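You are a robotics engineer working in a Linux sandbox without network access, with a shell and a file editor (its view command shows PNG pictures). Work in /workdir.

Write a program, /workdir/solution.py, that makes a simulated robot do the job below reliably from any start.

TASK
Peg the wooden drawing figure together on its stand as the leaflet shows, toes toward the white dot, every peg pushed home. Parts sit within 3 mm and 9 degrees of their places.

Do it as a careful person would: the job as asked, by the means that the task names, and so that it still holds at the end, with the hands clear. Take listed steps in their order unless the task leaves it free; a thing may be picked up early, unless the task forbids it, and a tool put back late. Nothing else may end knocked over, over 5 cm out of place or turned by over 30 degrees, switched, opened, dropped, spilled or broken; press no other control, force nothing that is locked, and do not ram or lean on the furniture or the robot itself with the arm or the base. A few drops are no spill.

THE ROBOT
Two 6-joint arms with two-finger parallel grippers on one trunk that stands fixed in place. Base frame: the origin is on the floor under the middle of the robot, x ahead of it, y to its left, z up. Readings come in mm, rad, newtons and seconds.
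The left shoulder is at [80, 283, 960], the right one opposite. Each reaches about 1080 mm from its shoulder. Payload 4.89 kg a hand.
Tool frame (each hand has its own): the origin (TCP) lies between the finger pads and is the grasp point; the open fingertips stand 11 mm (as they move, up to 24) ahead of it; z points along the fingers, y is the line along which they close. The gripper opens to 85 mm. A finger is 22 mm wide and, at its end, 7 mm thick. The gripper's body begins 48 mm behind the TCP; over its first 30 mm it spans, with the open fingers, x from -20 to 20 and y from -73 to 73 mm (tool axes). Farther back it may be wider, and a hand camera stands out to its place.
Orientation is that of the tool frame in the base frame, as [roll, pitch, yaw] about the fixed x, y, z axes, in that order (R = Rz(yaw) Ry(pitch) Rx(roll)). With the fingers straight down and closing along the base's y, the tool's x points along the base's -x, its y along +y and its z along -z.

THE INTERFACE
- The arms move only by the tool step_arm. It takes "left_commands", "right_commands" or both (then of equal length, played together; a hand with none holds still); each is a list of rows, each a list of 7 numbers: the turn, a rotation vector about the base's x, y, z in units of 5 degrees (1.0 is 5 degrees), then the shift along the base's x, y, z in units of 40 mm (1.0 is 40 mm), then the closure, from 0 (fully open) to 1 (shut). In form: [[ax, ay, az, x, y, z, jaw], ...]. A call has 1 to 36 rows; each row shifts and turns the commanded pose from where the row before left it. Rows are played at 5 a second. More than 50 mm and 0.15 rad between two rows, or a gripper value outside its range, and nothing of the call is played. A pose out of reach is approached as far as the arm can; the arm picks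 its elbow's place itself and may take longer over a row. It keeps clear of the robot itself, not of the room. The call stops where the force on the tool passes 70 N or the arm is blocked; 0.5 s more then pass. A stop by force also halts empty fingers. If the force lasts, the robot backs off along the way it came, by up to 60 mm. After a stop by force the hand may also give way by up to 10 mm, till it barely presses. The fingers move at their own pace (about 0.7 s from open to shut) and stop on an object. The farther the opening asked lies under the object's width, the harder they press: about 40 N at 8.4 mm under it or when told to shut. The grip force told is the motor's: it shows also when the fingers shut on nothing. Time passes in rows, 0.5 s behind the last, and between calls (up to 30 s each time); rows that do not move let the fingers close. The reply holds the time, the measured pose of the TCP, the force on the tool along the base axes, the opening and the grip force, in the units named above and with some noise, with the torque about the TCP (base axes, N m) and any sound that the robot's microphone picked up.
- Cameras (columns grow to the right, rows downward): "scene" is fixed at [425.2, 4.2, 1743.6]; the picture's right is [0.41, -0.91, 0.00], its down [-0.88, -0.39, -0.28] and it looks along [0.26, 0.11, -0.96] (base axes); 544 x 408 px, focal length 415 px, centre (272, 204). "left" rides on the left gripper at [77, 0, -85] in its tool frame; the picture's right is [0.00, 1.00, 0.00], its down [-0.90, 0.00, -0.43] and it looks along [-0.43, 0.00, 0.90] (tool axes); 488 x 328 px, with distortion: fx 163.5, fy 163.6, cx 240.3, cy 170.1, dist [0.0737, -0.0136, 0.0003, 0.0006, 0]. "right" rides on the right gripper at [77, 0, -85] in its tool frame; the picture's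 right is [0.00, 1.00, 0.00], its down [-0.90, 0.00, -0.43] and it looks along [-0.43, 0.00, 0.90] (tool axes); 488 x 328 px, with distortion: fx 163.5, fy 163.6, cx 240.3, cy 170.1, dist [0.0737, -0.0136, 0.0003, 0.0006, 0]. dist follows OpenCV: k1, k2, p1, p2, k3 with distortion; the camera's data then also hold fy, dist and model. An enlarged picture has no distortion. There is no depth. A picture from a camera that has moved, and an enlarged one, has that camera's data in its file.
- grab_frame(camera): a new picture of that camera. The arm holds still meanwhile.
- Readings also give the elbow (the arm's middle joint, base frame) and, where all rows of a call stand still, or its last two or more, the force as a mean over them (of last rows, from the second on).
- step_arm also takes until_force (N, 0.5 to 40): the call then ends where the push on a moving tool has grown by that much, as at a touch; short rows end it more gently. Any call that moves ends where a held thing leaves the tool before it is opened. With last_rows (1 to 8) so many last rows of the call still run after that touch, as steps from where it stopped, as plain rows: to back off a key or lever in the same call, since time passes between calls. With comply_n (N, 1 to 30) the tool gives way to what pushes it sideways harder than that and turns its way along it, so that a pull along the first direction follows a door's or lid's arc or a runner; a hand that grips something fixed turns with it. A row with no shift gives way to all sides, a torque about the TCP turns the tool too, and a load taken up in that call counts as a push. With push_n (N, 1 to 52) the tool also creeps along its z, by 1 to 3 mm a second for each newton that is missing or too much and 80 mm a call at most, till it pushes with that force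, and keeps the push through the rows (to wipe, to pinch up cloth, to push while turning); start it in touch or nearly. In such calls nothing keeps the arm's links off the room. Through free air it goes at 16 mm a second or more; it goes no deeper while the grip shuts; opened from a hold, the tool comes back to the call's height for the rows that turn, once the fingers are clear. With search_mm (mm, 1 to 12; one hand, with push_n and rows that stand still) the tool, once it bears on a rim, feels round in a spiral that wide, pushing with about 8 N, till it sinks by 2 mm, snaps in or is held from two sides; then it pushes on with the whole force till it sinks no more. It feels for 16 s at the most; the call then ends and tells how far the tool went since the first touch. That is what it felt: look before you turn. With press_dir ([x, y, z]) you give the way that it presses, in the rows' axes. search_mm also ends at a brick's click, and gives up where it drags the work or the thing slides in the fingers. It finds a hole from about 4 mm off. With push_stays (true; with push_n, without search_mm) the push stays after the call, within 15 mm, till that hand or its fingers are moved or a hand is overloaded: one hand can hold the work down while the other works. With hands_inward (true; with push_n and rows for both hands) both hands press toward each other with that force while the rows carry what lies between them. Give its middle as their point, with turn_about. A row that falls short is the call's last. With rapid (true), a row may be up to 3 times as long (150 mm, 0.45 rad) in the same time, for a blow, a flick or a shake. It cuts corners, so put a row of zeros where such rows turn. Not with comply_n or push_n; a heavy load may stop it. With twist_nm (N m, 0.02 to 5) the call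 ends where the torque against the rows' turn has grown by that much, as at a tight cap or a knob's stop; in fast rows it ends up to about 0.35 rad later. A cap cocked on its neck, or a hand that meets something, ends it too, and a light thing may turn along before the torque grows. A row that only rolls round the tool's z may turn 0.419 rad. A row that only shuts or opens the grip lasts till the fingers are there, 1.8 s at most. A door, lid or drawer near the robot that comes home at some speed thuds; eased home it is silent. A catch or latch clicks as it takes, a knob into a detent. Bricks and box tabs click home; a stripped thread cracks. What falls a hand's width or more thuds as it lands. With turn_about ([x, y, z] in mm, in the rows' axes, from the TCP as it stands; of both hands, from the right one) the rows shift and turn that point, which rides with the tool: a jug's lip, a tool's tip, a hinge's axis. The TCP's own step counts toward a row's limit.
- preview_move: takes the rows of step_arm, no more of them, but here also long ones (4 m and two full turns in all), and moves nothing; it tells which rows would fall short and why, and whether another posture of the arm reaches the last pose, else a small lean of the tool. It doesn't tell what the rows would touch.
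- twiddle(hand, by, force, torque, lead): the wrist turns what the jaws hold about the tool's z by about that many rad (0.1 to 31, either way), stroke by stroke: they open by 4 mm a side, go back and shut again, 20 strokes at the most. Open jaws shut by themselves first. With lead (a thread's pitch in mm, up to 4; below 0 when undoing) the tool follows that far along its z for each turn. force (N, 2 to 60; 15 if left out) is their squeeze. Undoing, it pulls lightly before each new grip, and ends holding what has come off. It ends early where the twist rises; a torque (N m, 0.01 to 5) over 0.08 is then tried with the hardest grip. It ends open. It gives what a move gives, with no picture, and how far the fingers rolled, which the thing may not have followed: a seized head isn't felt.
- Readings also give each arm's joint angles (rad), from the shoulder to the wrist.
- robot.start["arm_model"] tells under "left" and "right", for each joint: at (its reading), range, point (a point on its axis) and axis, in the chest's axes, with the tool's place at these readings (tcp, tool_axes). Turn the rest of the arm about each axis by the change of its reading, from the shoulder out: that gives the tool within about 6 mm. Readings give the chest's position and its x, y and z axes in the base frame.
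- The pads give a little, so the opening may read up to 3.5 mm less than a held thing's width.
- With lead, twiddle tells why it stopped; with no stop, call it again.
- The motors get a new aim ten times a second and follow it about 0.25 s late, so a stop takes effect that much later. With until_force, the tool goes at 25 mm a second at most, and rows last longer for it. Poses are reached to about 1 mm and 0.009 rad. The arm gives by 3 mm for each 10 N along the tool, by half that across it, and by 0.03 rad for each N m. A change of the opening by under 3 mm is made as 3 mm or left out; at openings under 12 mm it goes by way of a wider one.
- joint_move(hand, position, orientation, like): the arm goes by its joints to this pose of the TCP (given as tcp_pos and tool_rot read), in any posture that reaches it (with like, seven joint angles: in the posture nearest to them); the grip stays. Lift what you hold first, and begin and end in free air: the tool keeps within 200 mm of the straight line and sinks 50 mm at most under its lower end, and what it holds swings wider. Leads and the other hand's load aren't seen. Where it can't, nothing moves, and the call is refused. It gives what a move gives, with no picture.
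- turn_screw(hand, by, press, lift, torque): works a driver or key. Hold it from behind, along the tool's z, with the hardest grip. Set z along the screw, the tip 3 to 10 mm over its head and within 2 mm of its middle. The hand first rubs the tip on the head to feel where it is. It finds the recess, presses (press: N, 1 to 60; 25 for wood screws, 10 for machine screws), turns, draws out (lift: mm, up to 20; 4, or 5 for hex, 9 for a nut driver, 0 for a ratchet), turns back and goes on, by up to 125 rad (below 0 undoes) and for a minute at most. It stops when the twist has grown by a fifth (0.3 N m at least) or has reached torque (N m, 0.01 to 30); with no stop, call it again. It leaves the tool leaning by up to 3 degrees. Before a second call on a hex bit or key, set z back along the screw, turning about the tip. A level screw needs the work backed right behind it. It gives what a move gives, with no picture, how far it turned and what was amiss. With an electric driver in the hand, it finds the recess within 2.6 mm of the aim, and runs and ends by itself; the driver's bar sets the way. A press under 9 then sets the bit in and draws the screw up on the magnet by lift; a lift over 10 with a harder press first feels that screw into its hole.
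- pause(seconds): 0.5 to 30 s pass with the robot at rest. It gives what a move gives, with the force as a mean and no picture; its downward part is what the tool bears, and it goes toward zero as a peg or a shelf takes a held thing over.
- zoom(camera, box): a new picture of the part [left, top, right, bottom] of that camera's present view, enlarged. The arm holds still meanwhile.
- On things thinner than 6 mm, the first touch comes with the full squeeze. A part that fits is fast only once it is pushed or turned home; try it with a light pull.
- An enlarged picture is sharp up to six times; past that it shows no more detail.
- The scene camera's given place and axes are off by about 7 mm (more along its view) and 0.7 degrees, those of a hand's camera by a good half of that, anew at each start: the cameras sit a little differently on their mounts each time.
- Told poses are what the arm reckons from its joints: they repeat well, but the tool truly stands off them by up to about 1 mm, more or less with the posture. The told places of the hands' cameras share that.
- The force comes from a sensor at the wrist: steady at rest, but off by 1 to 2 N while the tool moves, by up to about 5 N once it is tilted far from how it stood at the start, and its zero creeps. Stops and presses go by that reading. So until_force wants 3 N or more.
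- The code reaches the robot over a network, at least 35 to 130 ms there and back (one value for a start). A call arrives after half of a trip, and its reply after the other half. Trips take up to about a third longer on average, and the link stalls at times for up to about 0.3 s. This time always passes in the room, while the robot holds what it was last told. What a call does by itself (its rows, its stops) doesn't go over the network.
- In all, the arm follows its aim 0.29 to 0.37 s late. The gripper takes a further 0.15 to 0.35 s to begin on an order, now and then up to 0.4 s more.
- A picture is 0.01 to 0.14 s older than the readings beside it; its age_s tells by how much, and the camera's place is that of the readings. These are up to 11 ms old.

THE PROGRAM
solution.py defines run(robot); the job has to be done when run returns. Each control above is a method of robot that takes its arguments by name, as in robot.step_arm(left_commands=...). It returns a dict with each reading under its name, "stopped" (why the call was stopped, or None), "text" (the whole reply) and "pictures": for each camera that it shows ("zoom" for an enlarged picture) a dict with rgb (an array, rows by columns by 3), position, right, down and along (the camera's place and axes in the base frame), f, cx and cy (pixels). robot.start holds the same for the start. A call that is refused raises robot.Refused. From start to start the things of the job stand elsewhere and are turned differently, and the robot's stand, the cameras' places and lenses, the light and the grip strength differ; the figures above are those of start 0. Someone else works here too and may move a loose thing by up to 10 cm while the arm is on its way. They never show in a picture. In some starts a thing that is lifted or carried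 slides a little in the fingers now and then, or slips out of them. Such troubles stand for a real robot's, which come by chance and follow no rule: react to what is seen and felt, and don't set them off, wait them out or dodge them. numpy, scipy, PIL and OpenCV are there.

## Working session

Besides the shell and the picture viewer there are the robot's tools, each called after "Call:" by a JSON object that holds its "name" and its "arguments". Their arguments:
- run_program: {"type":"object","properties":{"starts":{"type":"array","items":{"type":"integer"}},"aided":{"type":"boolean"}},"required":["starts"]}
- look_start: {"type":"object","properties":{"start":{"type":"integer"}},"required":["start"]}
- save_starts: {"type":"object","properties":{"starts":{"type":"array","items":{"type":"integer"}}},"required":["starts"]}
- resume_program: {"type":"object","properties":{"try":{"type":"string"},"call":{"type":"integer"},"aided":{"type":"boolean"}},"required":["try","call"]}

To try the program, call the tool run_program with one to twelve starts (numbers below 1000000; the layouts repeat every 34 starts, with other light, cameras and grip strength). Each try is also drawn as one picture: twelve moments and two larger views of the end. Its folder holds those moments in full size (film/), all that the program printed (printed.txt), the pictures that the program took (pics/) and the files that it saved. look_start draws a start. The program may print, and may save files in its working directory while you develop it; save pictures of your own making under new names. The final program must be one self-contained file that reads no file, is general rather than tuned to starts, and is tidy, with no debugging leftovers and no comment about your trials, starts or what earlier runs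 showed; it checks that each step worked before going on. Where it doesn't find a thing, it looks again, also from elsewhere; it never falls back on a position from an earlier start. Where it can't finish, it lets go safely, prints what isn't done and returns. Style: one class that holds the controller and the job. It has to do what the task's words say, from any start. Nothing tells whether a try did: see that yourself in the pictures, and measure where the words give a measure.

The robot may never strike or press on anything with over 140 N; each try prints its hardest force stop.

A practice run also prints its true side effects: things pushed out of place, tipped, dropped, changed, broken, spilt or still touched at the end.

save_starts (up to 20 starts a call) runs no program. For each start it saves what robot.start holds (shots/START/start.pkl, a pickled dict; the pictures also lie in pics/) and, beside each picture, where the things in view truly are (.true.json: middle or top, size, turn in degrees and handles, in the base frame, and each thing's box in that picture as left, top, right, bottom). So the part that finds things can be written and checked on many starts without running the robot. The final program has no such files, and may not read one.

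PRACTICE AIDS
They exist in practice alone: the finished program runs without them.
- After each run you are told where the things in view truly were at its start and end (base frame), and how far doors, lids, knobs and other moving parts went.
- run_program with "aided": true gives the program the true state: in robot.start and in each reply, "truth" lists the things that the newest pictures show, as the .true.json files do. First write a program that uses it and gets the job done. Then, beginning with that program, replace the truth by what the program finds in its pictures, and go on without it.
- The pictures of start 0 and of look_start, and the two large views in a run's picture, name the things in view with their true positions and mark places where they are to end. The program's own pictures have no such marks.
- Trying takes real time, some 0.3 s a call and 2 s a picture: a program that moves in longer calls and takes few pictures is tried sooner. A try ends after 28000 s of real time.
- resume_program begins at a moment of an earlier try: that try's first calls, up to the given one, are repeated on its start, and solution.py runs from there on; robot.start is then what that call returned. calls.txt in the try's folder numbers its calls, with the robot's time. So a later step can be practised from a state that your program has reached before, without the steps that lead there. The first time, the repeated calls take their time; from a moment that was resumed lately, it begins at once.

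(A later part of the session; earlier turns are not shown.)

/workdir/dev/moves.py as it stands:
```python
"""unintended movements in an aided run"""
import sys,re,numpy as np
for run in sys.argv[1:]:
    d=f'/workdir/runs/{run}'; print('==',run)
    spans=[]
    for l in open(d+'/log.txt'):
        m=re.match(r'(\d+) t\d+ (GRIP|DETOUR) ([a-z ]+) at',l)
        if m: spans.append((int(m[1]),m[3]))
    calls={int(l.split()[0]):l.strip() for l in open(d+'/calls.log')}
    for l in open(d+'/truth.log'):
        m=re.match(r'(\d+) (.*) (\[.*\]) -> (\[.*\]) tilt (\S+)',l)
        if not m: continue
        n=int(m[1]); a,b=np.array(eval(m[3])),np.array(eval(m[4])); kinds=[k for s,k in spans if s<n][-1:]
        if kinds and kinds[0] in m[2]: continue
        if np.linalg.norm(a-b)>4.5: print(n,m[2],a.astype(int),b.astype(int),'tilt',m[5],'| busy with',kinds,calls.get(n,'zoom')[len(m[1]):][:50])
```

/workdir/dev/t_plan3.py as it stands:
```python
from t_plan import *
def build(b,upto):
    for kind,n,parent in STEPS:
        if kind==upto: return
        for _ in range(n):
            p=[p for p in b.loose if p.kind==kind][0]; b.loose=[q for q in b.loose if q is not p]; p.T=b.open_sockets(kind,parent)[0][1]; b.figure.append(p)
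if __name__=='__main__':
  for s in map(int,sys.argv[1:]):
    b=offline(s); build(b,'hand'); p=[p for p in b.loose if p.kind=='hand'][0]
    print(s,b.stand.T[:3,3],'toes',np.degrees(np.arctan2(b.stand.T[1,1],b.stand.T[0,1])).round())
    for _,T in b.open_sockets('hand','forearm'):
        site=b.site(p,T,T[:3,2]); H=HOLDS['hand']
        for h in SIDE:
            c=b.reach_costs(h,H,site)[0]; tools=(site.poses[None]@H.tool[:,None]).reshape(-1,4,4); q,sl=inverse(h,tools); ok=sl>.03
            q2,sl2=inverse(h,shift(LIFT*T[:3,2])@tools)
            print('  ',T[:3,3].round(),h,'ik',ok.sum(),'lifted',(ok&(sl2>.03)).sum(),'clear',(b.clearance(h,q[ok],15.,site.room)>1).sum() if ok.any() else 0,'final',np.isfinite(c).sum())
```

Call:
{"name": "run_program", "arguments": {"starts": [0,2,5,10,12,13,14,15,16,18,19], "aided": true}}

```text
start 0: the program ran to its end; ended at 1783 s after 1413 calls; force stops 0; side effects: none; picture: runs/025_start0/film.png
truly, at the start (base frame, mm): figure stand middle [805.0, 150.0, 748.0], turned -90.0 degrees; wooden foot middle [724.0, 257.0, 753.0], turned 148.0 degrees; wooden shin middle [690.0, 463.0, 772.0], turned -90.0 degrees; wooden thigh middle [649.0, 498.0, 747.0], turned 127.0 degrees; wooden foot middle [914.0, 27.0, 753.0], turned 2.0 degrees; wooden shin middle [880.0, -163.0, 772.0], turned -90.0 degrees; wooden thigh middle [938.0, -137.0, 747.0], turned 171.0 degrees; wooden pelvis middle [827.0, 325.0, 757.0], turned 108.0 degrees; waist ball middle [642.0, -81.0, 752.0], turned 54.0 degrees; wooden chest middle [656.0, 188.0, 767.0], turned -69.0 degrees; wooden neck middle [752.0, 387.0, 750.0], turned 74.0 degrees; wooden head middle [699.0, 79.0, 758.0], turned -80.0 degrees; red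 beret middle [915.0, 164.0, 749.0], turned -22.0 degrees; wooden upper arm middle [845.0, 396.0, 764.0], turned 169.0 degrees; wooden forearm middle [644.0, 362.0, 760.0], turned -178.0 degrees; wooden hand middle [690.0, 385.0, 758.0], turned -90.0 degrees
truly, at the end (base frame, mm): figure stand middle [805.0, 150.0, 748.0], turned -91.0 degrees; wooden foot middle [796.0, 138.0, 763.0], turned -91.0 degrees; wooden shin middle [805.0, 163.0, 801.0], turned 161.0 degrees; wooden thigh middle [805.0, 163.0, 858.0], turned 39.0 degrees; wooden foot middle [796.0, 163.0, 763.0], turned -90.0 degrees; wooden shin middle [805.0, 138.0, 801.0], turned -162.0 degrees; wooden thigh middle [805.0, 138.0, 858.0], turned -180.0 degrees; wooden pelvis middle [805.0, 150.0, 902.0], turned -91.0 degrees; waist ball middle [805.0, 150.0, 925.0], turned 141.0 degrees; wooden chest middle [805.0, 150.0, 958.0], turned -90.0 degrees; wooden neck middle [805.0, 150.0, 985.0], turned 120.0 degrees; wooden head middle [805.0, 150.0, 1007.0], turned -91.0 degrees; red beret middle [805.0, 150.0, 1028.0], turned 68.0 degrees; wooden upper arm middle [805.0, 192.0, 997.0], turned 175.0 degrees; wooden forearm middle [805.0, 213.0, 1030.0], turned -177.0 degrees; wooden hand middle [805.0, 230.0, 1054.0], turned -85.0 degrees
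The figure stands whole on its stand.

start 2: the program ran to its end; ended at 1483 s after 1194 calls; force stops 0; side effects: none; picture: runs/025_start2/film.png
truly, at the start (base frame, mm): figure stand middle [830.0, -9.0, 748.0], turned -177.0 degrees; wooden foot middle [665.0, -15.0, 753.0], turned -60.0 degrees; wooden shin middle [690.0, 313.0, 772.0], turned -90.0 degrees; wooden thigh middle [812.0, 322.0, 747.0], turned 170.0 degrees; wooden foot middle [619.0, -42.0, 753.0], turned 8.0 degrees; wooden shin middle [880.0, -313.0, 772.0], turned -90.0 degrees; wooden thigh middle [652.0, -218.0, 747.0], turned 179.0 degrees; wooden pelvis middle [679.0, 32.0, 757.0], turned 12.0 degrees; waist ball middle [654.0, -325.0, 752.0], turned -32.0 degrees; wooden chest middle [829.0, -157.0, 751.0], turned 83.0 degrees; wooden neck middle [739.0, 113.0, 750.0], turned 128.0 degrees; wooden head middle [926.0, -62.0, 758.0], turned 78.0 degrees; red beret middle [685.0, 102.0, 749.0], turned -112.0 degrees; wooden upper arm middle [737.0, 164.0, 764.0], turned 126.0 degrees; wooden forearm middle [777.0, 361.0, 760.0], turned 38.0 degrees; wooden hand middle [690.0, 235.0, 758.0], turned -90.0 degrees
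truly, at the end (base frame, mm): figure stand middle [832.0, -9.0, 748.0], turned -177.0 degrees; wooden foot middle [819.0, -1.0, 763.0], turned -177.0 degrees; wooden shin middle [819.0, -10.0, 801.0], turned -81.0 degrees; wooden thigh middle [844.0, -8.0, 858.0], turned -12.0 degrees; wooden foot middle [844.0, 1.0, 763.0], turned -177.0 degrees; wooden shin middle [844.0, -8.0, 801.0], turned -10.0 degrees; wooden thigh middle [819.0, -10.0, 858.0], turned 94.0 degrees; wooden pelvis middle [832.0, -9.0, 902.0], turned 3.0 degrees; waist ball middle [832.0, -9.0, 925.0], turned -30.0 degrees; wooden chest middle [832.0, -9.0, 958.0], turned -177.0 degrees; wooden neck middle [832.0, -9.0, 985.0], turned 112.0 degrees; wooden head middle [832.0, -9.0, 1007.0], turned 81.0 degrees; red beret middle [832.0, -9.0, 1028.0], turned 146.0 degrees; wooden upper arm middle [874.0, -7.0, 997.0], turned -177.0 degrees; wooden forearm middle [769.0, -12.0, 1030.0], turned 21.0 degrees; wooden hand middle [752.0, -13.0, 1054.0], turned 180.0 degrees
The figure stands whole on its stand.

start 5: the program did not end by itself; ended at 121 s after 117 calls; force stops 0; side effects: none; picture: runs/025_start5/film.png
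truly, at the start (base frame, mm): figure stand middle [825.0, 50.0, 748.0], turned -58.0 degrees; wooden foot middle [828.0, 178.0, 746.0], turned 83.0 degrees; wooden shin middle [690.0, 313.0, 772.0], turned -90.0 degrees; wooden thigh middle [661.0, 354.0, 747.0], turned -74.0 degrees; wooden foot middle [904.0, -81.0, 753.0], turned -27.0 degrees; wooden shin middle [880.0, -313.0, 772.0], turned -90.0 degrees; wooden thigh middle [667.0, -367.0, 747.0], turned -59.0 degrees; wooden pelvis middle [702.0, 157.0, 759.0], turned -4.0 degrees; waist ball middle [734.0, -323.0, 752.0], turned -75.0 degrees; wooden chest middle [591.0, -336.0, 743.0], turned -180.0 degrees; wooden neck middle [705.0, -10.0, 750.0], turned -79.0 degrees; wooden head middle [616.0, -14.0, 758.0], turned 33.0 degrees; red beret middle [682.0, 94.0, 749.0], turned 43.0 degrees; wooden upper arm middle [808.0, 212.0, 764.0], turned 17.0 degrees; wooden forearm middle [845.0, 306.0, 760.0], turned 75.0 degrees; wooden hand middle [690.0, 235.0, 758.0], turned -90.0 degrees
truly, at the end (base frame, mm): figure stand middle [825.0, 50.0, 748.0], turned -58.0 degrees; wooden foot middle [828.0, 178.0, 746.0], turned 83.0 degrees; wooden shin middle [690.0, 313.0, 772.0], turned -90.0 degrees; wooden thigh middle [661.0, 354.0, 747.0], turned -74.0 degrees; wooden foot middle [904.0, -81.0, 753.0], turned -27.0 degrees; wooden shin middle [880.0, -313.0, 772.0], turned -90.0 degrees; wooden thigh middle [667.0, -367.0, 747.0], turned -59.0 degrees; wooden pelvis middle [702.0, 157.0, 759.0], turned -4.0 degrees; waist ball middle [734.0, -323.0, 752.0], turned -75.0 degrees; wooden chest middle [591.0, -336.0, 743.0], turned -180.0 degrees; wooden neck middle [705.0, -10.0, 750.0], turned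 -79.0 degrees; wooden head middle [616.0, -14.0, 758.0], turned 33.0 degrees; red beret middle [682.0, 94.0, 749.0], turned 43.0 degrees; wooden upper arm middle [808.0, 212.0, 764.0], turned 17.0 degrees; wooden forearm middle [845.0, 306.0, 760.0], turned 75.0 degrees; wooden hand middle [690.0, 235.0, 758.0], turned -90.0 degrees

start 10: the program did not end by itself; ended at 1382 s after 1196 calls; force stops 0; side effects: none; picture: runs/025_start10/film.png
truly, at the start (base frame, mm): figure stand middle [772.0, 79.0, 748.0], turned 180.0 degrees; wooden foot middle [743.0, 224.0, 753.0], turned 51.0 degrees; wooden shin middle [690.0, 363.0, 772.0], turned -90.0 degrees; wooden thigh middle [820.0, 356.0, 747.0], turned 25.0 degrees; wooden foot middle [901.0, -1.0, 753.0], turned 30.0 degrees; wooden shin middle [880.0, -263.0, 772.0], turned -90.0 degrees; wooden thigh middle [835.0, -258.0, 747.0], turned 14.0 degrees; wooden pelvis middle [732.0, 284.0, 757.0], turned -60.0 degrees; waist ball middle [948.0, -212.0, 744.0], turned -179.0 degrees; wooden chest middle [741.0, -45.0, 751.0], turned 147.0 degrees; wooden neck middle [724.0, 166.0, 750.0], turned 64.0 degrees; wooden head middle [653.0, -19.0, 758.0], turned 140.0 degrees; red beret middle [914.0, 255.0, 749.0], turned -16.0 degrees; wooden upper arm middle [826.0, 188.0, 764.0], turned 27.0 degrees; wooden forearm middle [644.0, 358.0, 760.0], turned -26.0 degrees; wooden hand middle [690.0, 285.0, 758.0], turned -90.0 degrees
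truly, at the end (base frame, mm): figure stand middle [772.0, 79.0, 748.0], turned 180.0 degrees; wooden foot middle [760.0, 88.0, 763.0], turned 180.0 degrees; wooden shin middle [785.0, 79.0, 801.0], turned -89.0 degrees; wooden thigh middle [760.0, 79.0, 858.0], turned 90.0 degrees; wooden foot middle [785.0, 87.0, 763.0], turned 180.0 degrees; wooden shin middle [760.0, 79.0, 801.0], turned -96.0 degrees; wooden thigh middle [785.0, 79.0, 858.0], turned 91.0 degrees; wooden pelvis middle [772.0, 79.0, 902.0], turned 180.0 degrees; waist ball middle [772.0, 79.0, 925.0], turned 179.0 degrees; wooden chest middle [772.0, 79.0, 958.0], turned 0.0 degrees; wooden neck middle [772.0, 79.0, 985.0], turned 125.0 degrees; wooden head middle [772.0, 79.0, 1007.0], turned 147.0 degrees; red beret middle [772.0, 79.0, 1028.0], turned -120.0 degrees; wooden upper arm middle [731.0, 79.0, 997.0], turned 55.0 degrees; wooden forearm middle [710.0, 79.0, 1030.0], turned -11.0 degrees; wooden hand middle [852.0, 79.0, 1055.0], turned -2.0 degrees

start 12: the program did not end by itself; ended at 740 s after 587 calls; force stops 0; side effects: none; picture: runs/025_start12/film.png
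truly, at the start (base frame, mm): figure stand middle [850.0, 89.0, 748.0], turned -8.0 degrees; wooden foot middle [728.0, 307.0, 753.0], turned -125.0 degrees; wooden shin middle [690.0, 413.0, 772.0], turned -90.0 degrees; wooden thigh middle [627.0, 416.0, 747.0], turned 71.0 degrees; wooden foot middle [684.0, 59.0, 753.0], turned -20.0 degrees; wooden shin middle [880.0, -213.0, 772.0], turned -90.0 degrees; wooden thigh middle [826.0, -143.0, 747.0], turned -157.0 degrees; wooden pelvis middle [826.0, 329.0, 757.0], turned -27.0 degrees; waist ball middle [624.0, -271.0, 752.0], turned 0.0 degrees; wooden chest middle [686.0, -12.0, 767.0], turned 172.0 degrees; wooden neck middle [805.0, 185.0, 750.0], turned 78.0 degrees; wooden head middle [629.0, 65.0, 758.0], turned -15.0 degrees; red beret middle [909.0, 299.0, 748.0], turned -153.0 degrees; wooden upper arm middle [847.0, 226.0, 764.0], turned 98.0 degrees; wooden forearm middle [633.0, 176.0, 760.0], turned -13.0 degrees; wooden hand middle [690.0, 335.0, 758.0], turned -90.0 degrees
truly, at the end (base frame, mm): figure stand middle [850.0, 88.0, 748.0], turned -8.0 degrees; wooden foot middle [836.0, 81.0, 763.0], turned -8.0 degrees; wooden shin middle [837.0, 90.0, 801.0], turned -83.0 degrees; wooden thigh middle [862.0, 86.0, 858.0], turned 82.0 degrees; wooden foot middle [861.0, 77.0, 763.0], turned -9.0 degrees; wooden shin middle [862.0, 86.0, 801.0], turned -53.0 degrees; wooden thigh middle [837.0, 90.0, 858.0], turned 82.0 degrees; wooden pelvis middle [850.0, 88.0, 902.0], turned -9.0 degrees; waist ball middle [772.0, -41.0, 761.0], turned 82.0 degrees; wooden chest middle [686.0, -12.0, 767.0], turned 172.0 degrees; wooden neck middle [805.0, 185.0, 750.0], turned 78.0 degrees; wooden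 head middle [629.0, 65.0, 758.0], turned -15.0 degrees; red beret middle [909.0, 299.0, 748.0], turned -153.0 degrees; wooden upper arm middle [847.0, 226.0, 764.0], turned 98.0 degrees; wooden forearm middle [633.0, 176.0, 760.0], turned -13.0 degrees; wooden hand middle [690.0, 335.0, 758.0], turned -90.0 degrees

start 13: the program ran to its end; ended at 1901 s after 1442 calls; force stops 0; side effects: none; picture: runs/025_start13/film.png
truly, at the start (base frame, mm): figure stand middle [901.0, -41.0, 748.0], turned 5.0 degrees; wooden foot middle [879.0, 136.0, 753.0], turned 28.0 degrees; wooden shin middle [740.0, 263.0, 772.0], turned -90.0 degrees; wooden thigh middle [863.0, 305.0, 747.0], turned -107.0 degrees; wooden foot middle [662.0, -97.0, 753.0], turned -17.0 degrees; wooden shin middle [930.0, -363.0, 772.0], turned -90.0 degrees; wooden thigh middle [685.0, -284.0, 747.0], turned 43.0 degrees; wooden pelvis middle [889.0, 85.0, 758.0], turned -177.0 degrees; waist ball middle [907.0, -450.0, 738.0], turned 156.0 degrees; wooden chest middle [776.0, -88.0, 767.0], turned 60.0 degrees; wooden neck middle [979.0, 163.0, 750.0], turned -34.0 degrees; wooden head middle [663.0, -337.0, 758.0], turned -104.0 degrees; red beret middle [753.0, 33.0, 749.0], turned 117.0 degrees; wooden upper arm middle [814.0, 58.0, 764.0], turned 103.0 degrees; wooden forearm middle [697.0, 140.0, 760.0], turned 86.0 degrees; wooden hand middle [740.0, 185.0, 758.0], turned -90.0 degrees
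truly, at the end (base frame, mm): figure stand middle [902.0, -41.0, 748.0], turned 5.0 degrees; wooden foot middle [890.0, -51.0, 763.0], turned 5.0 degrees; wooden shin middle [914.0, -40.0, 801.0], turned 19.0 degrees; wooden thigh middle [889.0, -42.0, 858.0], turned 74.0 degrees; wooden foot middle [915.0, -49.0, 763.0], turned 5.0 degrees; wooden shin middle [889.0, -42.0, 801.0], turned 4.0 degrees; wooden thigh middle [914.0, -40.0, 858.0], turned 64.0 degrees; wooden pelvis middle [901.0, -41.0, 902.0], turned -175.0 degrees; waist ball middle [902.0, -41.0, 925.0], turned -50.0 degrees; wooden chest middle [902.0, -41.0, 958.0], turned -175.0 degrees; wooden neck middle [902.0, -41.0, 985.0], turned -10.0 degrees; wooden head middle [901.0, -41.0, 1007.0], turned 7.0 degrees; red beret middle [901.0, -41.0, 1028.0], turned 169.0 degrees; wooden upper arm middle [860.0, -45.0, 997.0], turned -29.0 degrees; wooden forearm middle [838.0, -47.0, 1029.0], turned -153.0 degrees; wooden hand middle [821.0, -48.0, 1054.0], turned 9.0 degrees
The figure stands whole on its stand.

start 14: the program ran to its end; ended at 1652 s after 1244 calls; force stops 0; side effects: none; picture: runs/025_start14/film.png
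truly, at the start (base frame, mm): figure stand middle [852.0, -30.0, 748.0], turned -18.0 degrees; wooden foot middle [974.0, 98.0, 753.0], turned -166.0 degrees; wooden shin middle [740.0, 263.0, 772.0], turned -90.0 degrees; wooden thigh middle [799.0, 272.0, 747.0], turned -13.0 degrees; wooden foot middle [671.0, -109.0, 753.0], turned -81.0 degrees; wooden shin middle [930.0, -363.0, 772.0], turned -90.0 degrees; wooden thigh middle [778.0, -286.0, 747.0], turned 176.0 degrees; wooden pelvis middle [710.0, -42.0, 757.0], turned 15.0 degrees; waist ball middle [895.0, -274.0, 752.0], turned 18.0 degrees; wooden chest middle [930.0, -207.0, 769.0], turned -90.0 degrees; wooden neck middle [890.0, 82.0, 750.0], turned 3.0 degrees; wooden head middle [818.0, -141.0, 758.0], turned 130.0 degrees; red beret middle [972.0, 178.0, 749.0], turned 2.0 degrees; wooden upper arm middle [716.0, 35.0, 764.0], turned -145.0 degrees; wooden forearm middle [961.0, 266.0, 760.0], turned 20.0 degrees; wooden hand middle [740.0, 185.0, 758.0], turned -90.0 degrees
truly, at the end (base frame, mm): figure stand middle [851.0, -31.0, 748.0], turned -18.0 degrees; wooden foot middle [860.0, -43.0, 763.0], turned -18.0 degrees; wooden shin middle [863.0, -35.0, 801.0], turned 105.0 degrees; wooden thigh middle [839.0, -27.0, 858.0], turned 56.0 degrees; wooden foot middle [837.0, -36.0, 763.0], turned -18.0 degrees; wooden shin middle [839.0, -27.0, 801.0], turned 65.0 degrees; wooden thigh middle [863.0, -35.0, 858.0], turned 70.0 degrees; wooden pelvis middle [851.0, -31.0, 902.0], turned -18.0 degrees; waist ball middle [851.0, -31.0, 925.0], turned -2.0 degrees; wooden chest middle [851.0, -31.0, 958.0], turned 162.0 degrees; wooden neck middle [851.0, -31.0, 985.0], turned -29.0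 degrees; wooden head middle [851.0, -31.0, 1007.0], turned 137.0 degrees; red beret middle [851.0, -31.0, 1028.0], turned -3.0 degrees; wooden upper arm middle [812.0, -18.0, 997.0], turned -108.0 degrees; wooden forearm middle [791.0, -11.0, 1029.0], turned -82.0 degrees; wooden hand middle [774.0, -5.0, 1053.0], turned 163.0 degrees
The figure stands whole on its stand.

start 15: the program ran to its end; ended at 1479 s after 1194 calls; force stops 0; side effects: none; picture: runs/025_start15/film.png
truly, at the start (base frame, mm): figure stand middle [713.0, 178.0, 748.0], turned 107.0 degrees; wooden foot middle [955.0, 223.0, 753.0], turned 70.0 degrees; wooden shin middle [740.0, 463.0, 772.0], turned -90.0 degrees; wooden thigh middle [967.0, 418.0, 747.0], turned 28.0 degrees; wooden foot middle [843.0, 56.0, 753.0], turned 141.0 degrees; wooden shin middle [930.0, -163.0, 772.0], turned -90.0 degrees; wooden thigh middle [790.0, -99.0, 752.0], turned 91.0 degrees; wooden pelvis middle [881.0, 350.0, 757.0], turned 121.0 degrees; waist ball middle [678.0, -175.0, 752.0], turned -62.0 degrees; wooden chest middle [730.0, 58.0, 767.0], turned 20.0 degrees; wooden neck middle [791.0, 324.0, 745.0], turned -78.0 degrees; wooden head middle [663.0, -62.0, 758.0], turned 127.0 degrees; red beret middle [842.0, 256.0, 749.0], turned -20.0 degrees; wooden upper arm middle [854.0, 212.0, 764.0], turned -6.0 degrees; wooden forearm middle [665.0, 381.0, 760.0], turned -64.0 degrees; wooden hand middle [740.0, 385.0, 758.0], turned -90.0 degrees
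truly, at the end (base frame, mm): figure stand middle [713.0, 178.0, 748.0], turned 105.0 degrees; wooden foot middle [725.0, 168.0, 763.0], turned 105.0 degrees; wooden shin middle [710.0, 191.0, 801.0], turned -156.0 degrees; wooden thigh middle [710.0, 190.0, 858.0], turned -15.0 degrees; wooden foot middle [718.0, 193.0, 763.0], turned 105.0 degrees; wooden shin middle [716.0, 166.0, 801.0], turned 60.0 degrees; wooden thigh middle [716.0, 166.0, 858.0], turned 76.0 degrees; wooden pelvis middle [713.0, 178.0, 902.0], turned -75.0 degrees; waist ball middle [713.0, 178.0, 925.0], turned -132.0 degrees; wooden chest middle [713.0, 178.0, 958.0], turned -75.0 degrees; wooden neck middle [713.0, 178.0, 985.0], turned -91.0 degrees; wooden head middle [713.0, 178.0, 1007.0], turned 20.0 degrees; red beret middle [713.0, 178.0, 1028.0], turned -83.0 degrees; wooden upper arm middle [702.0, 219.0, 997.0], turned -112.0 degrees; wooden forearm middle [697.0, 240.0, 1029.0], turned -137.0 degrees; wooden hand middle [692.0, 257.0, 1054.0], turned 109.0 degrees
The figure stands whole on its stand.

start 16: the program ran to its end; ended at 1695 s after 1310 calls; force stops 0; side effects: none; picture: runs/025_start16/film.png
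truly, at the start (base frame, mm): figure stand middle [725.0, -6.0, 748.0], turned 10.0 degrees; wooden foot middle [912.0, 158.0, 753.0], turned 1.0 degrees; wooden shin middle [690.0, 313.0, 772.0], turned -90.0 degrees; wooden thigh middle [851.0, 349.0, 747.0], turned 143.0 degrees; wooden foot middle [833.0, -92.0, 753.0], turned -94.0 degrees; wooden shin middle [880.0, -313.0, 772.0], turned -90.0 degrees; wooden thigh middle [589.0, -395.0, 739.0], turned -154.0 degrees; wooden pelvis middle [835.0, 221.0, 752.0], turned 91.0 degrees; waist ball middle [944.0, -373.0, 744.0], turned -146.0 degrees; wooden chest middle [880.0, -157.0, 769.0], turned -90.0 degrees; wooden neck middle [917.0, 1.0, 750.0], turned -42.0 degrees; wooden head middle [604.0, 2.0, 750.0], turned -73.0 degrees; red beret middle [882.0, 100.0, 749.0], turned 42.0 degrees; wooden upper arm middle [833.0, 165.0, 764.0], turned -14.0 degrees; wooden forearm middle [621.0, 263.0, 760.0], turned -148.0 degrees; wooden hand middle [690.0, 235.0, 758.0], turned -90.0 degrees
truly, at the end (base frame, mm): figure stand middle [723.0, -5.0, 748.0], turned 11.0 degrees; wooden foot middle [737.0, -11.0, 763.0], turned 11.0 degrees; wooden shin middle [711.0, -7.0, 801.0], turned 88.0 degrees; wooden thigh middle [736.0, -2.0, 858.0], turned 101.0 degrees; wooden foot middle [713.0, -16.0, 763.0], turned 10.0 degrees; wooden shin middle [736.0, -2.0, 801.0], turned 148.0 degrees; wooden thigh middle [711.0, -7.0, 858.0], turned -43.0 degrees; wooden pelvis middle [723.0, -5.0, 902.0], turned 11.0 degrees; waist ball middle [723.0, -5.0, 925.0], turned 81.0 degrees; wooden chest middle [723.0, -5.0, 958.0], turned -169.0 degrees; wooden neck middle [723.0, -5.0, 985.0], turned -78.0 degrees; wooden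 head middle [723.0, -5.0, 1007.0], turned -64.0 degrees; red beret middle [724.0, -5.0, 1028.0], turned -37.0 degrees; wooden upper arm middle [682.0, -13.0, 997.0], turned -23.0 degrees; wooden forearm middle [661.0, -17.0, 1029.0], turned -133.0 degrees; wooden hand middle [803.0, 12.0, 1054.0], turned 8.0 degrees
The figure stands whole on its stand.

start 18: the program ran to its end; ended at 1807 s after 1480 calls; force stops 0; side effects: none; picture: runs/025_start18/film.png
truly, at the start (base frame, mm): figure stand middle [894.0, 18.0, 748.0], turned -91.0 degrees; wooden foot middle [917.0, 113.0, 753.0], turned 91.0 degrees; wooden shin middle [740.0, 313.0, 772.0], turned -90.0 degrees; wooden thigh middle [996.0, 330.0, 765.0], turned 93.0 degrees; wooden foot middle [703.0, -88.0, 753.0], turned -32.0 degrees; wooden shin middle [930.0, -313.0, 772.0], turned -90.0 degrees; wooden thigh middle [797.0, -322.0, 747.0], turned -3.0 degrees; wooden pelvis middle [766.0, -18.0, 757.0], turned 163.0 degrees; waist ball middle [788.0, -267.0, 752.0], turned 127.0 degrees; wooden chest middle [781.0, -122.0, 751.0], turned 81.0 degrees; wooden neck middle [865.0, 168.0, 750.0], turned 106.0 degrees; wooden head middle [681.0, -18.0, 758.0], turned -170.0 degrees; red beret middle [780.0, 227.0, 749.0], turned -97.0 degrees; wooden upper arm middle [757.0, 76.0, 764.0], turned 60.0 degrees; wooden forearm middle [678.0, 227.0, 760.0], turned -56.0 degrees; wooden hand middle [740.0, 235.0, 758.0], turned -90.0 degrees
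truly, at the end (base frame, mm): figure stand middle [895.0, 18.0, 748.0], turned -92.0 degrees; wooden foot middle [886.0, 6.0, 763.0], turned -92.0 degrees; wooden shin middle [896.0, 30.0, 801.0], turned 0.0 degrees; wooden thigh middle [896.0, 30.0, 858.0], turned 58.0 degrees; wooden foot middle [887.0, 31.0, 763.0], turned -92.0 degrees; wooden shin middle [895.0, 6.0, 801.0], turned -10.0 degrees; wooden thigh middle [895.0, 6.0, 858.0], turned 163.0 degrees; wooden pelvis middle [895.0, 18.0, 902.0], turned 87.0 degrees; waist ball middle [895.0, 18.0, 925.0], turned -133.0 degrees; wooden chest middle [895.0, 18.0, 958.0], turned -93.0 degrees; wooden neck middle [895.0, 18.0, 985.0], turned 111.0 degrees; wooden head middle [895.0, 18.0, 1007.0], turned -167.0 degrees; red beret middle [895.0, 18.0, 1028.0], turned 89.0 degrees; wooden upper arm middle [897.0, 60.0, 997.0], turned 177.0 degrees; wooden forearm middle [898.0, 82.0, 1029.0], turned 123.0 degrees; wooden hand middle [899.0, 100.0, 1053.0], turned -93.0 degrees
The figure stands whole on its stand.

start 19: the program ran to its end; ended at 2444 s after 1832 calls; force stops 0; side effects: none; picture: runs/025_start19/film.png
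truly, at the start (base frame, mm): figure stand middle [786.0, 6.0, 748.0], turned 13.0 degrees; wooden foot middle [663.0, 83.0, 753.0], turned -74.0 degrees; wooden shin middle [690.0, 313.0, 772.0], turned -90.0 degrees; wooden thigh middle [814.0, 354.0, 747.0], turned 65.0 degrees; wooden foot middle [847.0, -126.0, 753.0], turned -64.0 degrees; wooden shin middle [880.0, -313.0, 772.0], turned -90.0 degrees; wooden thigh middle [640.0, -219.0, 747.0], turned 154.0 degrees; wooden pelvis middle [728.0, 208.0, 752.0], turned -68.0 degrees; waist ball middle [648.0, -338.0, 752.0], turned -46.0 degrees; wooden chest middle [646.0, -89.0, 767.0], turned 60.0 degrees; wooden neck middle [891.0, -5.0, 750.0], turned 58.0 degrees; wooden head middle [915.0, -64.0, 758.0], turned -18.0 degrees; red beret middle [734.0, 122.0, 748.0], turned 152.0 degrees; wooden upper arm middle [665.0, 20.0, 764.0], turned -173.0 degrees; wooden forearm middle [659.0, 208.0, 760.0], turned -169.0 degrees; wooden hand middle [690.0, 235.0, 758.0], turned -90.0 degrees
truly, at the end (base frame, mm): figure stand middle [786.0, 2.0, 748.0], turned 14.0 degrees; wooden foot middle [800.0, -4.0, 763.0], turned 15.0 degrees; wooden shin middle [798.0, 5.0, 801.0], turned 96.0 degrees; wooden thigh middle [774.0, -1.0, 858.0], turned 105.0 degrees; wooden foot middle [776.0, -10.0, 763.0], turned 14.0 degrees; wooden shin middle [774.0, -1.0, 801.0], turned 163.0 degrees; wooden thigh middle [798.0, 5.0, 858.0], turned 119.0 degrees; wooden pelvis middle [786.0, 2.0, 902.0], turned 15.0 degrees; waist ball middle [786.0, 2.0, 925.0], turned -39.0 degrees; wooden chest middle [786.0, 2.0, 958.0], turned -166.0 degrees; red beret middle [786.0, 2.0, 1028.0], turned -20.0 degrees; wooden upper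 arm middle [827.0, 12.0, 997.0], turned -102.0 degrees; wooden forearm middle [726.0, -14.0, 1030.0], turned 43.0 degrees; wooden hand middle [633.0, 42.0, 742.0], turned 45.0 degrees; wooden upper arm middle [746.0, -8.0, 997.0], turned 175.0 degrees; wooden forearm middle [847.0, 17.0, 1030.0], turned 157.0 degrees
Not done: hand (the left arm was stopped on its way: stopped in row 14 (left hand): the held thing left the tool; the commanded pose is now the measured one).
```

```bash
cd /workdir; for s in 5 10 12; do echo == $s; cat runs/025_start$s/printed.txt | tail -5; tail -2 runs/025_start$s/log.txt | cut -c1-200; tail -2 runs/025_start$s/calls.log | cut -c1-200; done; dmesg 2>/dev/null | grep -i -E "kill|oom" | tail -5 | cut -c1-220; python dev/moves.py 025_start{0,2,10,12,13,14,15,16,18,19} | cut -c1-200
```

```text
== 5
107 step_arm {'left_commands': 9} 119.4 [827.9, 139.3, 927.9] [0.8, -0.4, -0.5] 85.1 [2.883, 0.117, 0.655] None
108 pause {'seconds': 0.5} 120.4 None
== 10
1179 t1366   square 0.37
1188 t1372   seat [-0.1 -2.5 -0.8 -0.7 -0.3 0.1] 0.87
1191 step_arm {'left_commands': 2} 1380.7 [722.9, -76.9, 950.4] [-0.4, -2.2, -0.8] 23.7 [3.018, 0.005, 2.628] None
1192 pause {'seconds': 0.5} 1381.8 None
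== 12
569 t707   look 0.85 [-0.1 -0.3 0.0 -0.2 -0.5 -0.3]
579 t728   SETBACK the left arm was stopped on its way: stopped in row 36 (left hand): the held thing left th
582 step_arm {'left_commands': 13} 738.3 [780.2, 126.3, 985.2] [-0.1, 0.5, -0.1] 0.0 [2.998, 0.356, 2.077] None
583 pause {'seconds': 0.5} 739.4 None
== 025_start0
== 025_start2
== 025_start10
1123 wooden chest [770  79 959] [776  79 959] tilt 1 | busy with ['hand']  step_arm {'right_commands': 9, 'until_force': 4} 
== 025_start12
== 025_start13
== 025_start14
1119 wooden forearm [ 792  -12 1031] [ 788   -9 1029] tilt 36 | busy with ['hand']  step_arm {'right_commands': 9, 'until_force': 4} 
== 025_start15
1120 wooden forearm [ 698  239 1031] [ 696  243 1029] tilt 36 | busy with ['hand']  step_arm {'right_commands': 9, 'until_force': 4} 
== 025_start16
== 025_start18
1146 wooden thigh [896  31 858] [896  36 858] tilt 3 | busy with ['forearm']  step_arm {'right_commands': 2, 'until_force': 4} 
1146 wooden thigh [895   6 858] [895  11 859] tilt 2 | busy with ['forearm']  step_arm {'right_commands': 2, 'until_force': 4} 
1170 wooden thigh [896  36 858] [896  31 858] tilt 0 | busy with ['forearm']  step_arm {'right_commands': 1} 1469.8 [897.1, -46
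1170 wooden thigh [895  11 859] [895   6 858] tilt 0 | busy with ['forearm']  step_arm {'right_commands': 1} 1469.8 [897.1, -46
1170 wooden pelvis [896  25 903] [895  18 902] tilt 0 | busy with ['forearm']  step_arm {'right_commands': 1} 1469.8 [897.1, -46
1170 waist ball [896  25 926] [895  18 925] tilt 0 | busy with ['forearm']  step_arm {'right_commands': 1} 1469.8 [897.1, -46
1170 wooden chest [899  22 959] [895  18 958] tilt 0 | busy with ['forearm']  step_arm {'right_commands': 1} 1469.8 [897.1, -46
1170 wooden neck [900  19 986] [895  18 985] tilt 0 | busy with ['forearm']  step_arm {'right_commands': 1} 1469.8 [897.1, -46
1170 red beret [ 901   15 1029] [ 895   18 1028] tilt 0 | busy with ['forearm']  step_arm {'right_commands': 1} 1469.8 [897.1, -46
1170 wooden upper arm [ 902   60 1003] [898  59 997] tilt 32 | busy with ['forearm']  step_arm {'right_commands': 1} 1469.8 [897.1, -46
1327 wooden upper arm [899  62 998] [897  58 997] tilt 34 | busy with ['hand']  step_arm {'left_commands': 9, 'until_force': 4} 1
== 025_start19
444 wooden chest [646 -89 767] [712 -87 751] tilt 85 | busy with ['thigh']  step_arm {'left_commands': 8} 492.9 [654.5, -188.
445 wooden chest [712 -87 751] [707 -87 751] tilt 86 | busy with ['thigh']  step_arm {'left_commands': 1} 493.8 [654.7, -188.tail: cannot open 'runs/025_start5/log.txt' for reading: No such file or directory
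```

```bash
cd /workdir; for s in 0 2 10 12 13 14 15 16 18 19; do echo == $s; grep -E "SETBACK|DETOUR|miss|RESEAT" runs/025_start$s/log.txt | cut -c1-170; done
```

```text
== 0
483 t610   SETBACK the right arm was stopped on its way: stopped in row 16 (right hand): the held thing left 
543 t658 DETOUR thigh at[813 -51 748] t85>88 r90/w70/d5/x6=5.7
810 t1047   SETBACK the left arm was stopped on its way: stopped in row 12 (left hand): the held thing left th
== 2
446 t555 DETOUR thigh at[652 -212 748] t85>88 l90/w70/d5/x6=5.4
== 10
1033 t1220   SETBACK the hand is not where it was
== 12
579 t728   SETBACK the left arm was stopped on its way: stopped in row 36 (left hand): the held thing left th
== 13
295 t360   SETBACK the shin is not where it was
884 t1185   SETBACK the beret is not where it was
1246 t1667 DETOUR hand at[835 -363 761] t0>75 r15/w8/d7/x-6=3.4
== 14
244 t279 DETOUR foot at[975 96 754] t0>0 l30/w33/d7/x5=2.2
== 15
== 16
505 t613 DETOUR pelvis at[838 221 751] t100>103 l98/w45/d3/x2=3.9
533 t679 DETOUR pelvis at[834 -62 751] t100>103 r98/w45/d3/x2=3.9
561 t746 DETOUR pelvis at[848 -59 751] t100>103 r90/w45/d3/x1=4.1
== 18
242 t264 DETOUR foot at[914 113 754] t0>0 l30/w33/d7/x-5=2.2
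817 t1043   SETBACK the beret is not where it was
1397 t1715   RESEAT hand
== 19
724 t747   SETBACK the waist does not go into its hole
728 t752   SETBACK there is no place to put the waist down
731 t763   SETBACK there is no place to put the waist down
734 t774   SETBACK there is no place to put the waist down
737 t785   SETBACK there is no place to put the waist down
740 t797   SETBACK there is no place to put the waist down
743 t808   SETBACK there is no place to put the waist down
746 t819   SETBACK there is no place to put the waist down
749 t831   SETBACK there is no place to put the waist down
752 t842   SETBACK there is no place to put the waist down
1367 t1643   SETBACK the left arm was stopped on its way: stopped in row 24 (left hand): the held thing left th
1425 t1676 DETOUR hand at[733 200 743] t89>89 l90/w15/d3/x1=9.6
1436 t1722   SETBACK the left arm was stopped on its way: stopped in row 14 (left hand): the held thing left th
1535 t1797 DETOUR hand at[722 155 743] t90>89 l90/w36/d4/x6=12.1
1558 t1845 DETOUR hand at[634 -30 743] t90>89 l90/w15/d3/x-1=9.1
1584 t1901 DETOUR hand at[634 50 743] t89>89 l90/w15/d3/x-1=8.4
1610 t1957 DETOUR hand at[645 30 743] t89>89 l90/w15/d3/x1=9.2
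1636 t2025 DETOUR hand at[634 12 743] t90>89 l90/w36/d4/x6=11.1
1662 t2078 DETOUR hand at[635 20 743] t89>89 r90/w15/d3/x1=8.6
1691 t2142 DETOUR hand at[635 20 743] t89>89 r90/w15/d3/x-1=9.2
1718 t2206 DETOUR hand at[635 20 742] t89>89 l90/w15/d3/x6=10.2
1746 t2264 DETOUR hand at[635 20 742] t88>89 r90/w15/d3/x6=9.8
1776 t2326 DETOUR hand at[635 20 743] t88>89 l90/w15/d3/x-1=9.2
1802 t2380 DETOUR hand at[635 -19 743] t89>89 r90/w15/d3/x-1=8.5
```

```bash
cd /workdir; awk '$1>=590 && $1<=850' runs/025_start19/log.txt | grep -v "no place" | cut -c1-200; awk '$1>=590 && $1<=760' runs/025_start19/truth.log | cut -c1-120;  awk '$1>=440 && $1<=446' runs/025_start19/calls.log | cut -c1-200
```

```text
594 t653   seat [-0.3 -0.1 0.2 0.0 -0.0 0.1] 0.92
594 t653 GRIP waist at[648 -338 757] t0>0 r0/w23/d5/x-0=1.6
599 t663   look 0.90 [0.1 -0.1 -0.0 0.4 0.4 0.3]
613 t685   held 0.74 [0.5 1.2 0.0 0.3 0.5 -0.8] gap 22.0
623 t693   sight [-0.2 -0.0 -0.5 -0.9 -0.7 17.0] [53 69 35 47] [100 104 120 156]
634 t700   depth [0.1 -0.2 -0.0 -0.3 -0.8 4.9] [-0.5 -0.7 0.4]
642 t703   depth [0.1 0.2 -0.1 -0.2 -0.8 4.5] [0.2 -0.6 0.0]
650 t706   depth [0.2 0.4 -0.1 -0.2 -0.8 4.3] [-0.6 -0.4 -0.3]
660 t712   sight [-0.3 2.0 -0.1 0.1 0.4 16.3] [53 69 36 51] [105 108 119 155]
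671 t718   depth [0.2 -0.2 -0.1 -0.5 -0.8 4.9] [-0.1 -0.3 0.5]
679 t722   depth [0.4 -0.4 -0.1 -0.5 -0.8 4.9] [-0.8 -0.8 0.3]
687 t725   depth [0.4 -0.1 -0.2 -0.4 -0.8 4.7] [-0.1 -0.9 0.2]
696 t730   sight [-0.5 -1.6 0.1 -0.1 0.9 17.4] [54 66 36 47] [108 109 120 156]
707 t737   depth [-0.0 0.3 0.0 -0.1 -0.6 3.3] [0.1 -0.7 0.1]
715 t741   depth [0.2 -0.2 0.1 -0.2 -0.7 3.2] [-0.1 -0.5 0.2]
723 t744   depth [0.2 -0.1 0.0 -0.2 -0.7 3.1] [-0.2 -0.8 0.4]
724 t747   SETBACK the waist does not go into its hole
728 t752   held 0.73 [1.1 0.8 0.0 0.4 -0.0 -0.1] gap 22.0
731 t763   held 0.72 [-0.0 0.0 0.0 0.0 0.0 -0.0] gap 22.0
734 t774   held 0.69 [0.2 0.5 -0.0 0.1 0.1 -0.4] gap 21.5
737 t785   held 0.76 [-0.0 -0.0 -0.0 0.0 0.0 0.0] gap 21.5
740 t797   held 0.75 [-0.6 0.2 0.0 -0.1 0.0 -0.4] gap 20.9
743 t808   held 0.77 [-0.3 0.2 0.0 0.2 -0.0 -0.3] gap 20.9
746 t819   held 0.77 [-0.1 -0.0 0.1 0.1 -0.0 -0.1] gap 20.9
749 t831   held 0.77 [-0.0 -0.0 0.0 -0.0 0.0 0.0] gap 20.9
752 t842   held 0.74 [-0.6 0.0 -0.0 -0.2 -0.1 -0.6] gap 20.9
755 t853   held 0.75 [-0.3 0.3 -0.0 0.1 -0.1 -0.3] gap 20.3
760 t876   held 0.89 [-0.1 -1.1 -0.0 -0.2 -0.1 1.0] gap 20.3
824 t929 GRIP waist at[634 59 749] t63>0 r75/w23/d5/x7=2.5
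830 t947   look 0.81 [-0.3 -0.0 -0.1 0.1 0.2 -0.2]
845 t973   held 0.78 [0.9 -1.1 0.1 0.1 0.6 0.8] gap 22.3
609 waist ball [648.0, -338.0, 752.0] -> [648.0, -337.0, 771.0] tilt 3 yaw -46.0
610 waist ball [648.0, -337.0, 771.0] -> [786.0, 2.0, 970.0] tilt 4 yaw -35.0
614 waist ball [786.0, 2.0, 970.0] -> [785.0, 1.0, 944.0] tilt 3 yaw -35.0
624 waist ball [785.0, 1.0, 944.0] -> [787.0, 3.0, 937.0] tilt 4 yaw -35.0
627 waist ball [787.0, 3.0, 937.0] -> [786.0, 2.0, 930.0] tilt 3 yaw -35.0
651 waist ball [786.0, 2.0, 930.0] -> [786.0, 2.0, 945.0] tilt 3 yaw -35.0
652 waist ball [786.0, 2.0, 945.0] -> [786.0, 3.0, 942.0] tilt 3 yaw -34.0
661 waist ball [786.0, 3.0, 942.0] -> [787.0, 2.0, 939.0] tilt 5 yaw -35.0
664 waist ball [787.0, 2.0, 939.0] -> [786.0, 2.0, 931.0] tilt 4 yaw -34.0
688 waist ball [786.0, 2.0, 931.0] -> [786.0, 3.0, 946.0] tilt 4 yaw -35.0
689 waist ball [786.0, 3.0, 946.0] -> [786.0, 3.0, 943.0] tilt 3 yaw -34.0
697 waist ball [786.0, 3.0, 943.0] -> [786.0, 2.0, 938.0] tilt 3 yaw -34.0
700 waist ball [786.0, 2.0, 938.0] -> [786.0, 2.0, 929.0] tilt 2 yaw -34.0
724 waist ball [786.0, 2.0, 929.0] -> [787.0, 2.0, 945.0] tilt 2 yaw -34.0
756 waist ball [787.0, 2.0, 945.0] -> [701.0, 68.0, 790.0] tilt 42 yaw 49.0
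757 waist ball [701.0, 68.0, 790.0] -> [638.0, 58.0, 794.0] tilt 63 yaw 74.0
441 step_arm {'right_commands': 16} 488.1 [500.4, -507.7, 1126.8] [0.1, -0.5, -0.1] 32.5 [3.14, 0.005, -3.14] None
442 step_arm {'left_commands': 1} 489.2 [798.1, 5.1, 866.2] [-0.5, -0.8, -0.1] 25.5 [3.129, -0.002, 0.251] None
443 step_arm {'left_commands': 3} 490.6 [770.8, 8.5, 989.5] [0.2, -0.2, 0.1] 26.1 [3.129, -0.003, 0.251] None
444 step_arm {'left_commands': 8} 492.9 [654.5, -188.5, 814.4] [-0.3, -0.3, 0.8] 26.1 [-3.138, 0.445, 1.128] None
445 step_arm {'left_commands': 1} 493.8 [654.7, -188.2, 814.3] [-0.3, -0.1, 0.6] 26.1 [-3.138, 0.447, 1.126] None
446 pause {'seconds': 0.5} 494.9 None
```

```bash
cd /workdir; cat dev/t_plan5.py; awk '$1>=1100 && $1<=1480' runs/025_start18/log.txt | grep -v "^[0-9]* t[0-9]*      " | cut -c1-170
```

```text
from t_plan3 import *
b=offline(13); build(b,'none'); b.loose=[]; S0=b.stand.T.copy(); T0=[x.T.copy() for x in b.figure]; fig=list(b.figure)
kind=sys.argv[1]; parent=[p for k,n,p in STEPS if k==kind][0]; n=[x.kind for x in fig].index(kind)
for x,y in ((900,-40),(900,0),(900,50),(900,120),(870,0)):
    row=[]
    for yaw in range(0,180,12):
        M=shift([x,y,S0[2,3]])@spin(rad(yaw)*Z)@inv(S0)
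        for o,T in zip(fig,T0): o.T=M@T
        b.figure=fig[:n]; T=max((T for _,T in b.open_sockets(kind,parent)),key=lambda T:T[0,3]); site=b.site(fig[n],T,T[:3,2])
        H=HOLDS[kind]; H=H[H.width<(30 if kind in('hand','forearm','upper arm') else 90)]
        row.append('/'.join(str(np.isfinite(b.reach_costs(h,H,site)[0]).sum()) for h in SIDE))
    print(kind,x,y,*row,flush=True)
1100 t1385   seat [2.0 -0.6 0.1 -0.3 -0.4 0.4] 0.88
1100 t1385 GRIP forearm at[959 -282 764] t0>31 r60/w12/d20/x-4=1.7
1107 t1399   look 0.93 [-0.4 0.0 -0.0 0.4 -0.2 -0.4]
1123 t1440   held 0.90 [0.2 -0.1 -0.0 0.5 -0.1 -0.6] gap 11.6
1134 t1450   sight [-0.4 -0.7 0.2 -0.6 0.4 18.4] [46 52 62 66] [25 33 60 66]
1145 t1457   depth [0.8 0.4 1.4 -0.1 -0.4 1.1] [-1.9 -6.2 1.7]
1153 t1460   depth [0.7 -0.3 2.3 -0.1 -0.3 1.0] [-2.1 -6.9 2.4]
1153 t1460   square -2.73
1161 t1464   depth [1.1 -0.5 3.8 -0.2 -0.3 1.1] [-2.2 -6.4 1.7]
1161 t1464   square -1.78
1169 t1467   depth [2.0 -0.7 4.1 -0.2 -1.5 0.4] [-2.3 -6.0 1.4]
1169 t1467   square -0.23
1178 t1473   seat [-2.5 -0.3 3.7 -0.2 0.3 0.4] 0.87
1178 t1473 GRIP hand at[835 -313 762] t0>33 r15/w8/d8/x1=1.6
1185 t1489   look 0.89 [-0.4 0.3 -0.1 0.1 0.3 0.2]
1199 t1520   held 0.68 [-0.2 3.0 -0.3 -1.8 0.1 -0.4] gap 8.0
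1212 t1536   sight [0.0 -3.7 0.8 1.1 0.1 15.3] [21 26 42 53] [54 68 93 105]
1222 t1544   depth [-0.1 -0.5 -0.3 0.3 0.0 -0.3] [-1.5 -2.8 3.9]
1222 t1544   square -1.0
1230 t1547   depth [-0.4 -0.7 1.1 0.2 -0.0 -0.4] [-1.7 -2.5 4.0]
1230 t1547   square -1.08
1238 t1551   depth [-0.9 -0.5 1.8 0.3 0.3 -0.3] [-2.0 -2.6 4.2]
1238 t1551   square -0.81
1246 t1554   depth [-1.1 -0.6 2.7 0.2 0.1 -0.2] [-1.5 -2.1 4.1]
1254 t1561   seat [-3.0 0.3 2.3 -0.9 4.7 -0.5] 0.48
1294 t1596   there hand [72. 23.  2.] [88. 74. 77.]
1294 t1596   there forearm [110.  12. 114.] [116.  12. 123.]
1294 t1596   there beret [102.  55.  82.] [104.  58.  82.]
1294 t1596  inspect gone [] stand:0.97 foot:0.85 foot:0.89 shin:0.95 shin:0.93 thigh:0.94 thigh:0.95 pelvis:0.93 waist:0.87 chest:0.91 neck:0.83 head:0.90 beret:0.96 uppe
1294 t1596 GRIP hand at[740 235 762] t1>35 l23/w8/d8/x1=2.5
1300 t1612   look 0.88 [0.4 0.1 0.2 0.1 -0.2 0.2]
1314 t1635   held 0.77 [-0.2 0.8 0.2 -0.4 -0.1 0.0] gap 8.0
1325 t1646   sight [-0.9 -0.2 0.4 -0.1 0.6 16.7] [24 25 55 58] [23 30 98 104]
1333 t1652   depth [-0.1 -0.5 0.3 -0.2 -0.6 0.3] [-2.1 0.1 -1.9]
1333 t1652   square -1.14
1340 t1655   depth [-0.5 -0.3 1.1 -0.2 -0.5 0.2] [-2.1 -0.1 -2.0]
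1340 t1655   square -0.66
1348 t1662   seat [-2.4 1.9 0.7 0.5 -0.7 0.4] 0.8
1387 t1698   there hand [58. 67. 72.] [87. 74. 83.]
1387 t1698   there hand [11. 80.  7.] [31. 94. 84.]
1387 t1698   there beret [65. 92. 86.] [74. 96. 86.]
1387 t1698  inspect gone [] stand:0.89 foot:0.83 foot:0.87 shin:0.95 shin:0.88 thigh:0.93 thigh:0.92 pelvis:0.93 waist:0.82 chest:0.91 neck:0.83 head:0.86 beret:0.94 uppe
1397 t1715   seat [-2.4 1.0 3.9 -0.4 4.5 -0.3] 0.68
1397 t1715   RESEAT hand
1416 t1745   depth [0.1 -1.2 -0.4 -0.6 -0.5 -0.4] [-2.6 -2.9 3.7]
1416 t1745   square -0.66
1421 t1751   seat [-0.9 -0.7 -1.2 -0.0 0.3 -0.2] 0.81
1461 t1779   there hand [18. 73. 63.] [60. 89. 67.]
1461 t1779   there hand [51. 57. 83.] [90. 72. 96.]
1461 t1779   there beret [79. 81. 81.] [80. 82. 83.]
1461 t1779  inspect gone [] stand:0.95 foot:0.86 foot:0.81 shin:0.94 shin:0.96 thigh:0.93 thigh:0.92 pelvis:0.94 waist:0.82 chest:0.90 neck:0.82 head:0.83 beret:0.96 uppe
1471 t1791   seat [-2.0 1.8 1.0 0.4 -0.5 0.2] 0.8
1478 t1798   seat [-0.6 0.2 -0.4 0.1 0.2 -0.0] 0.88
```

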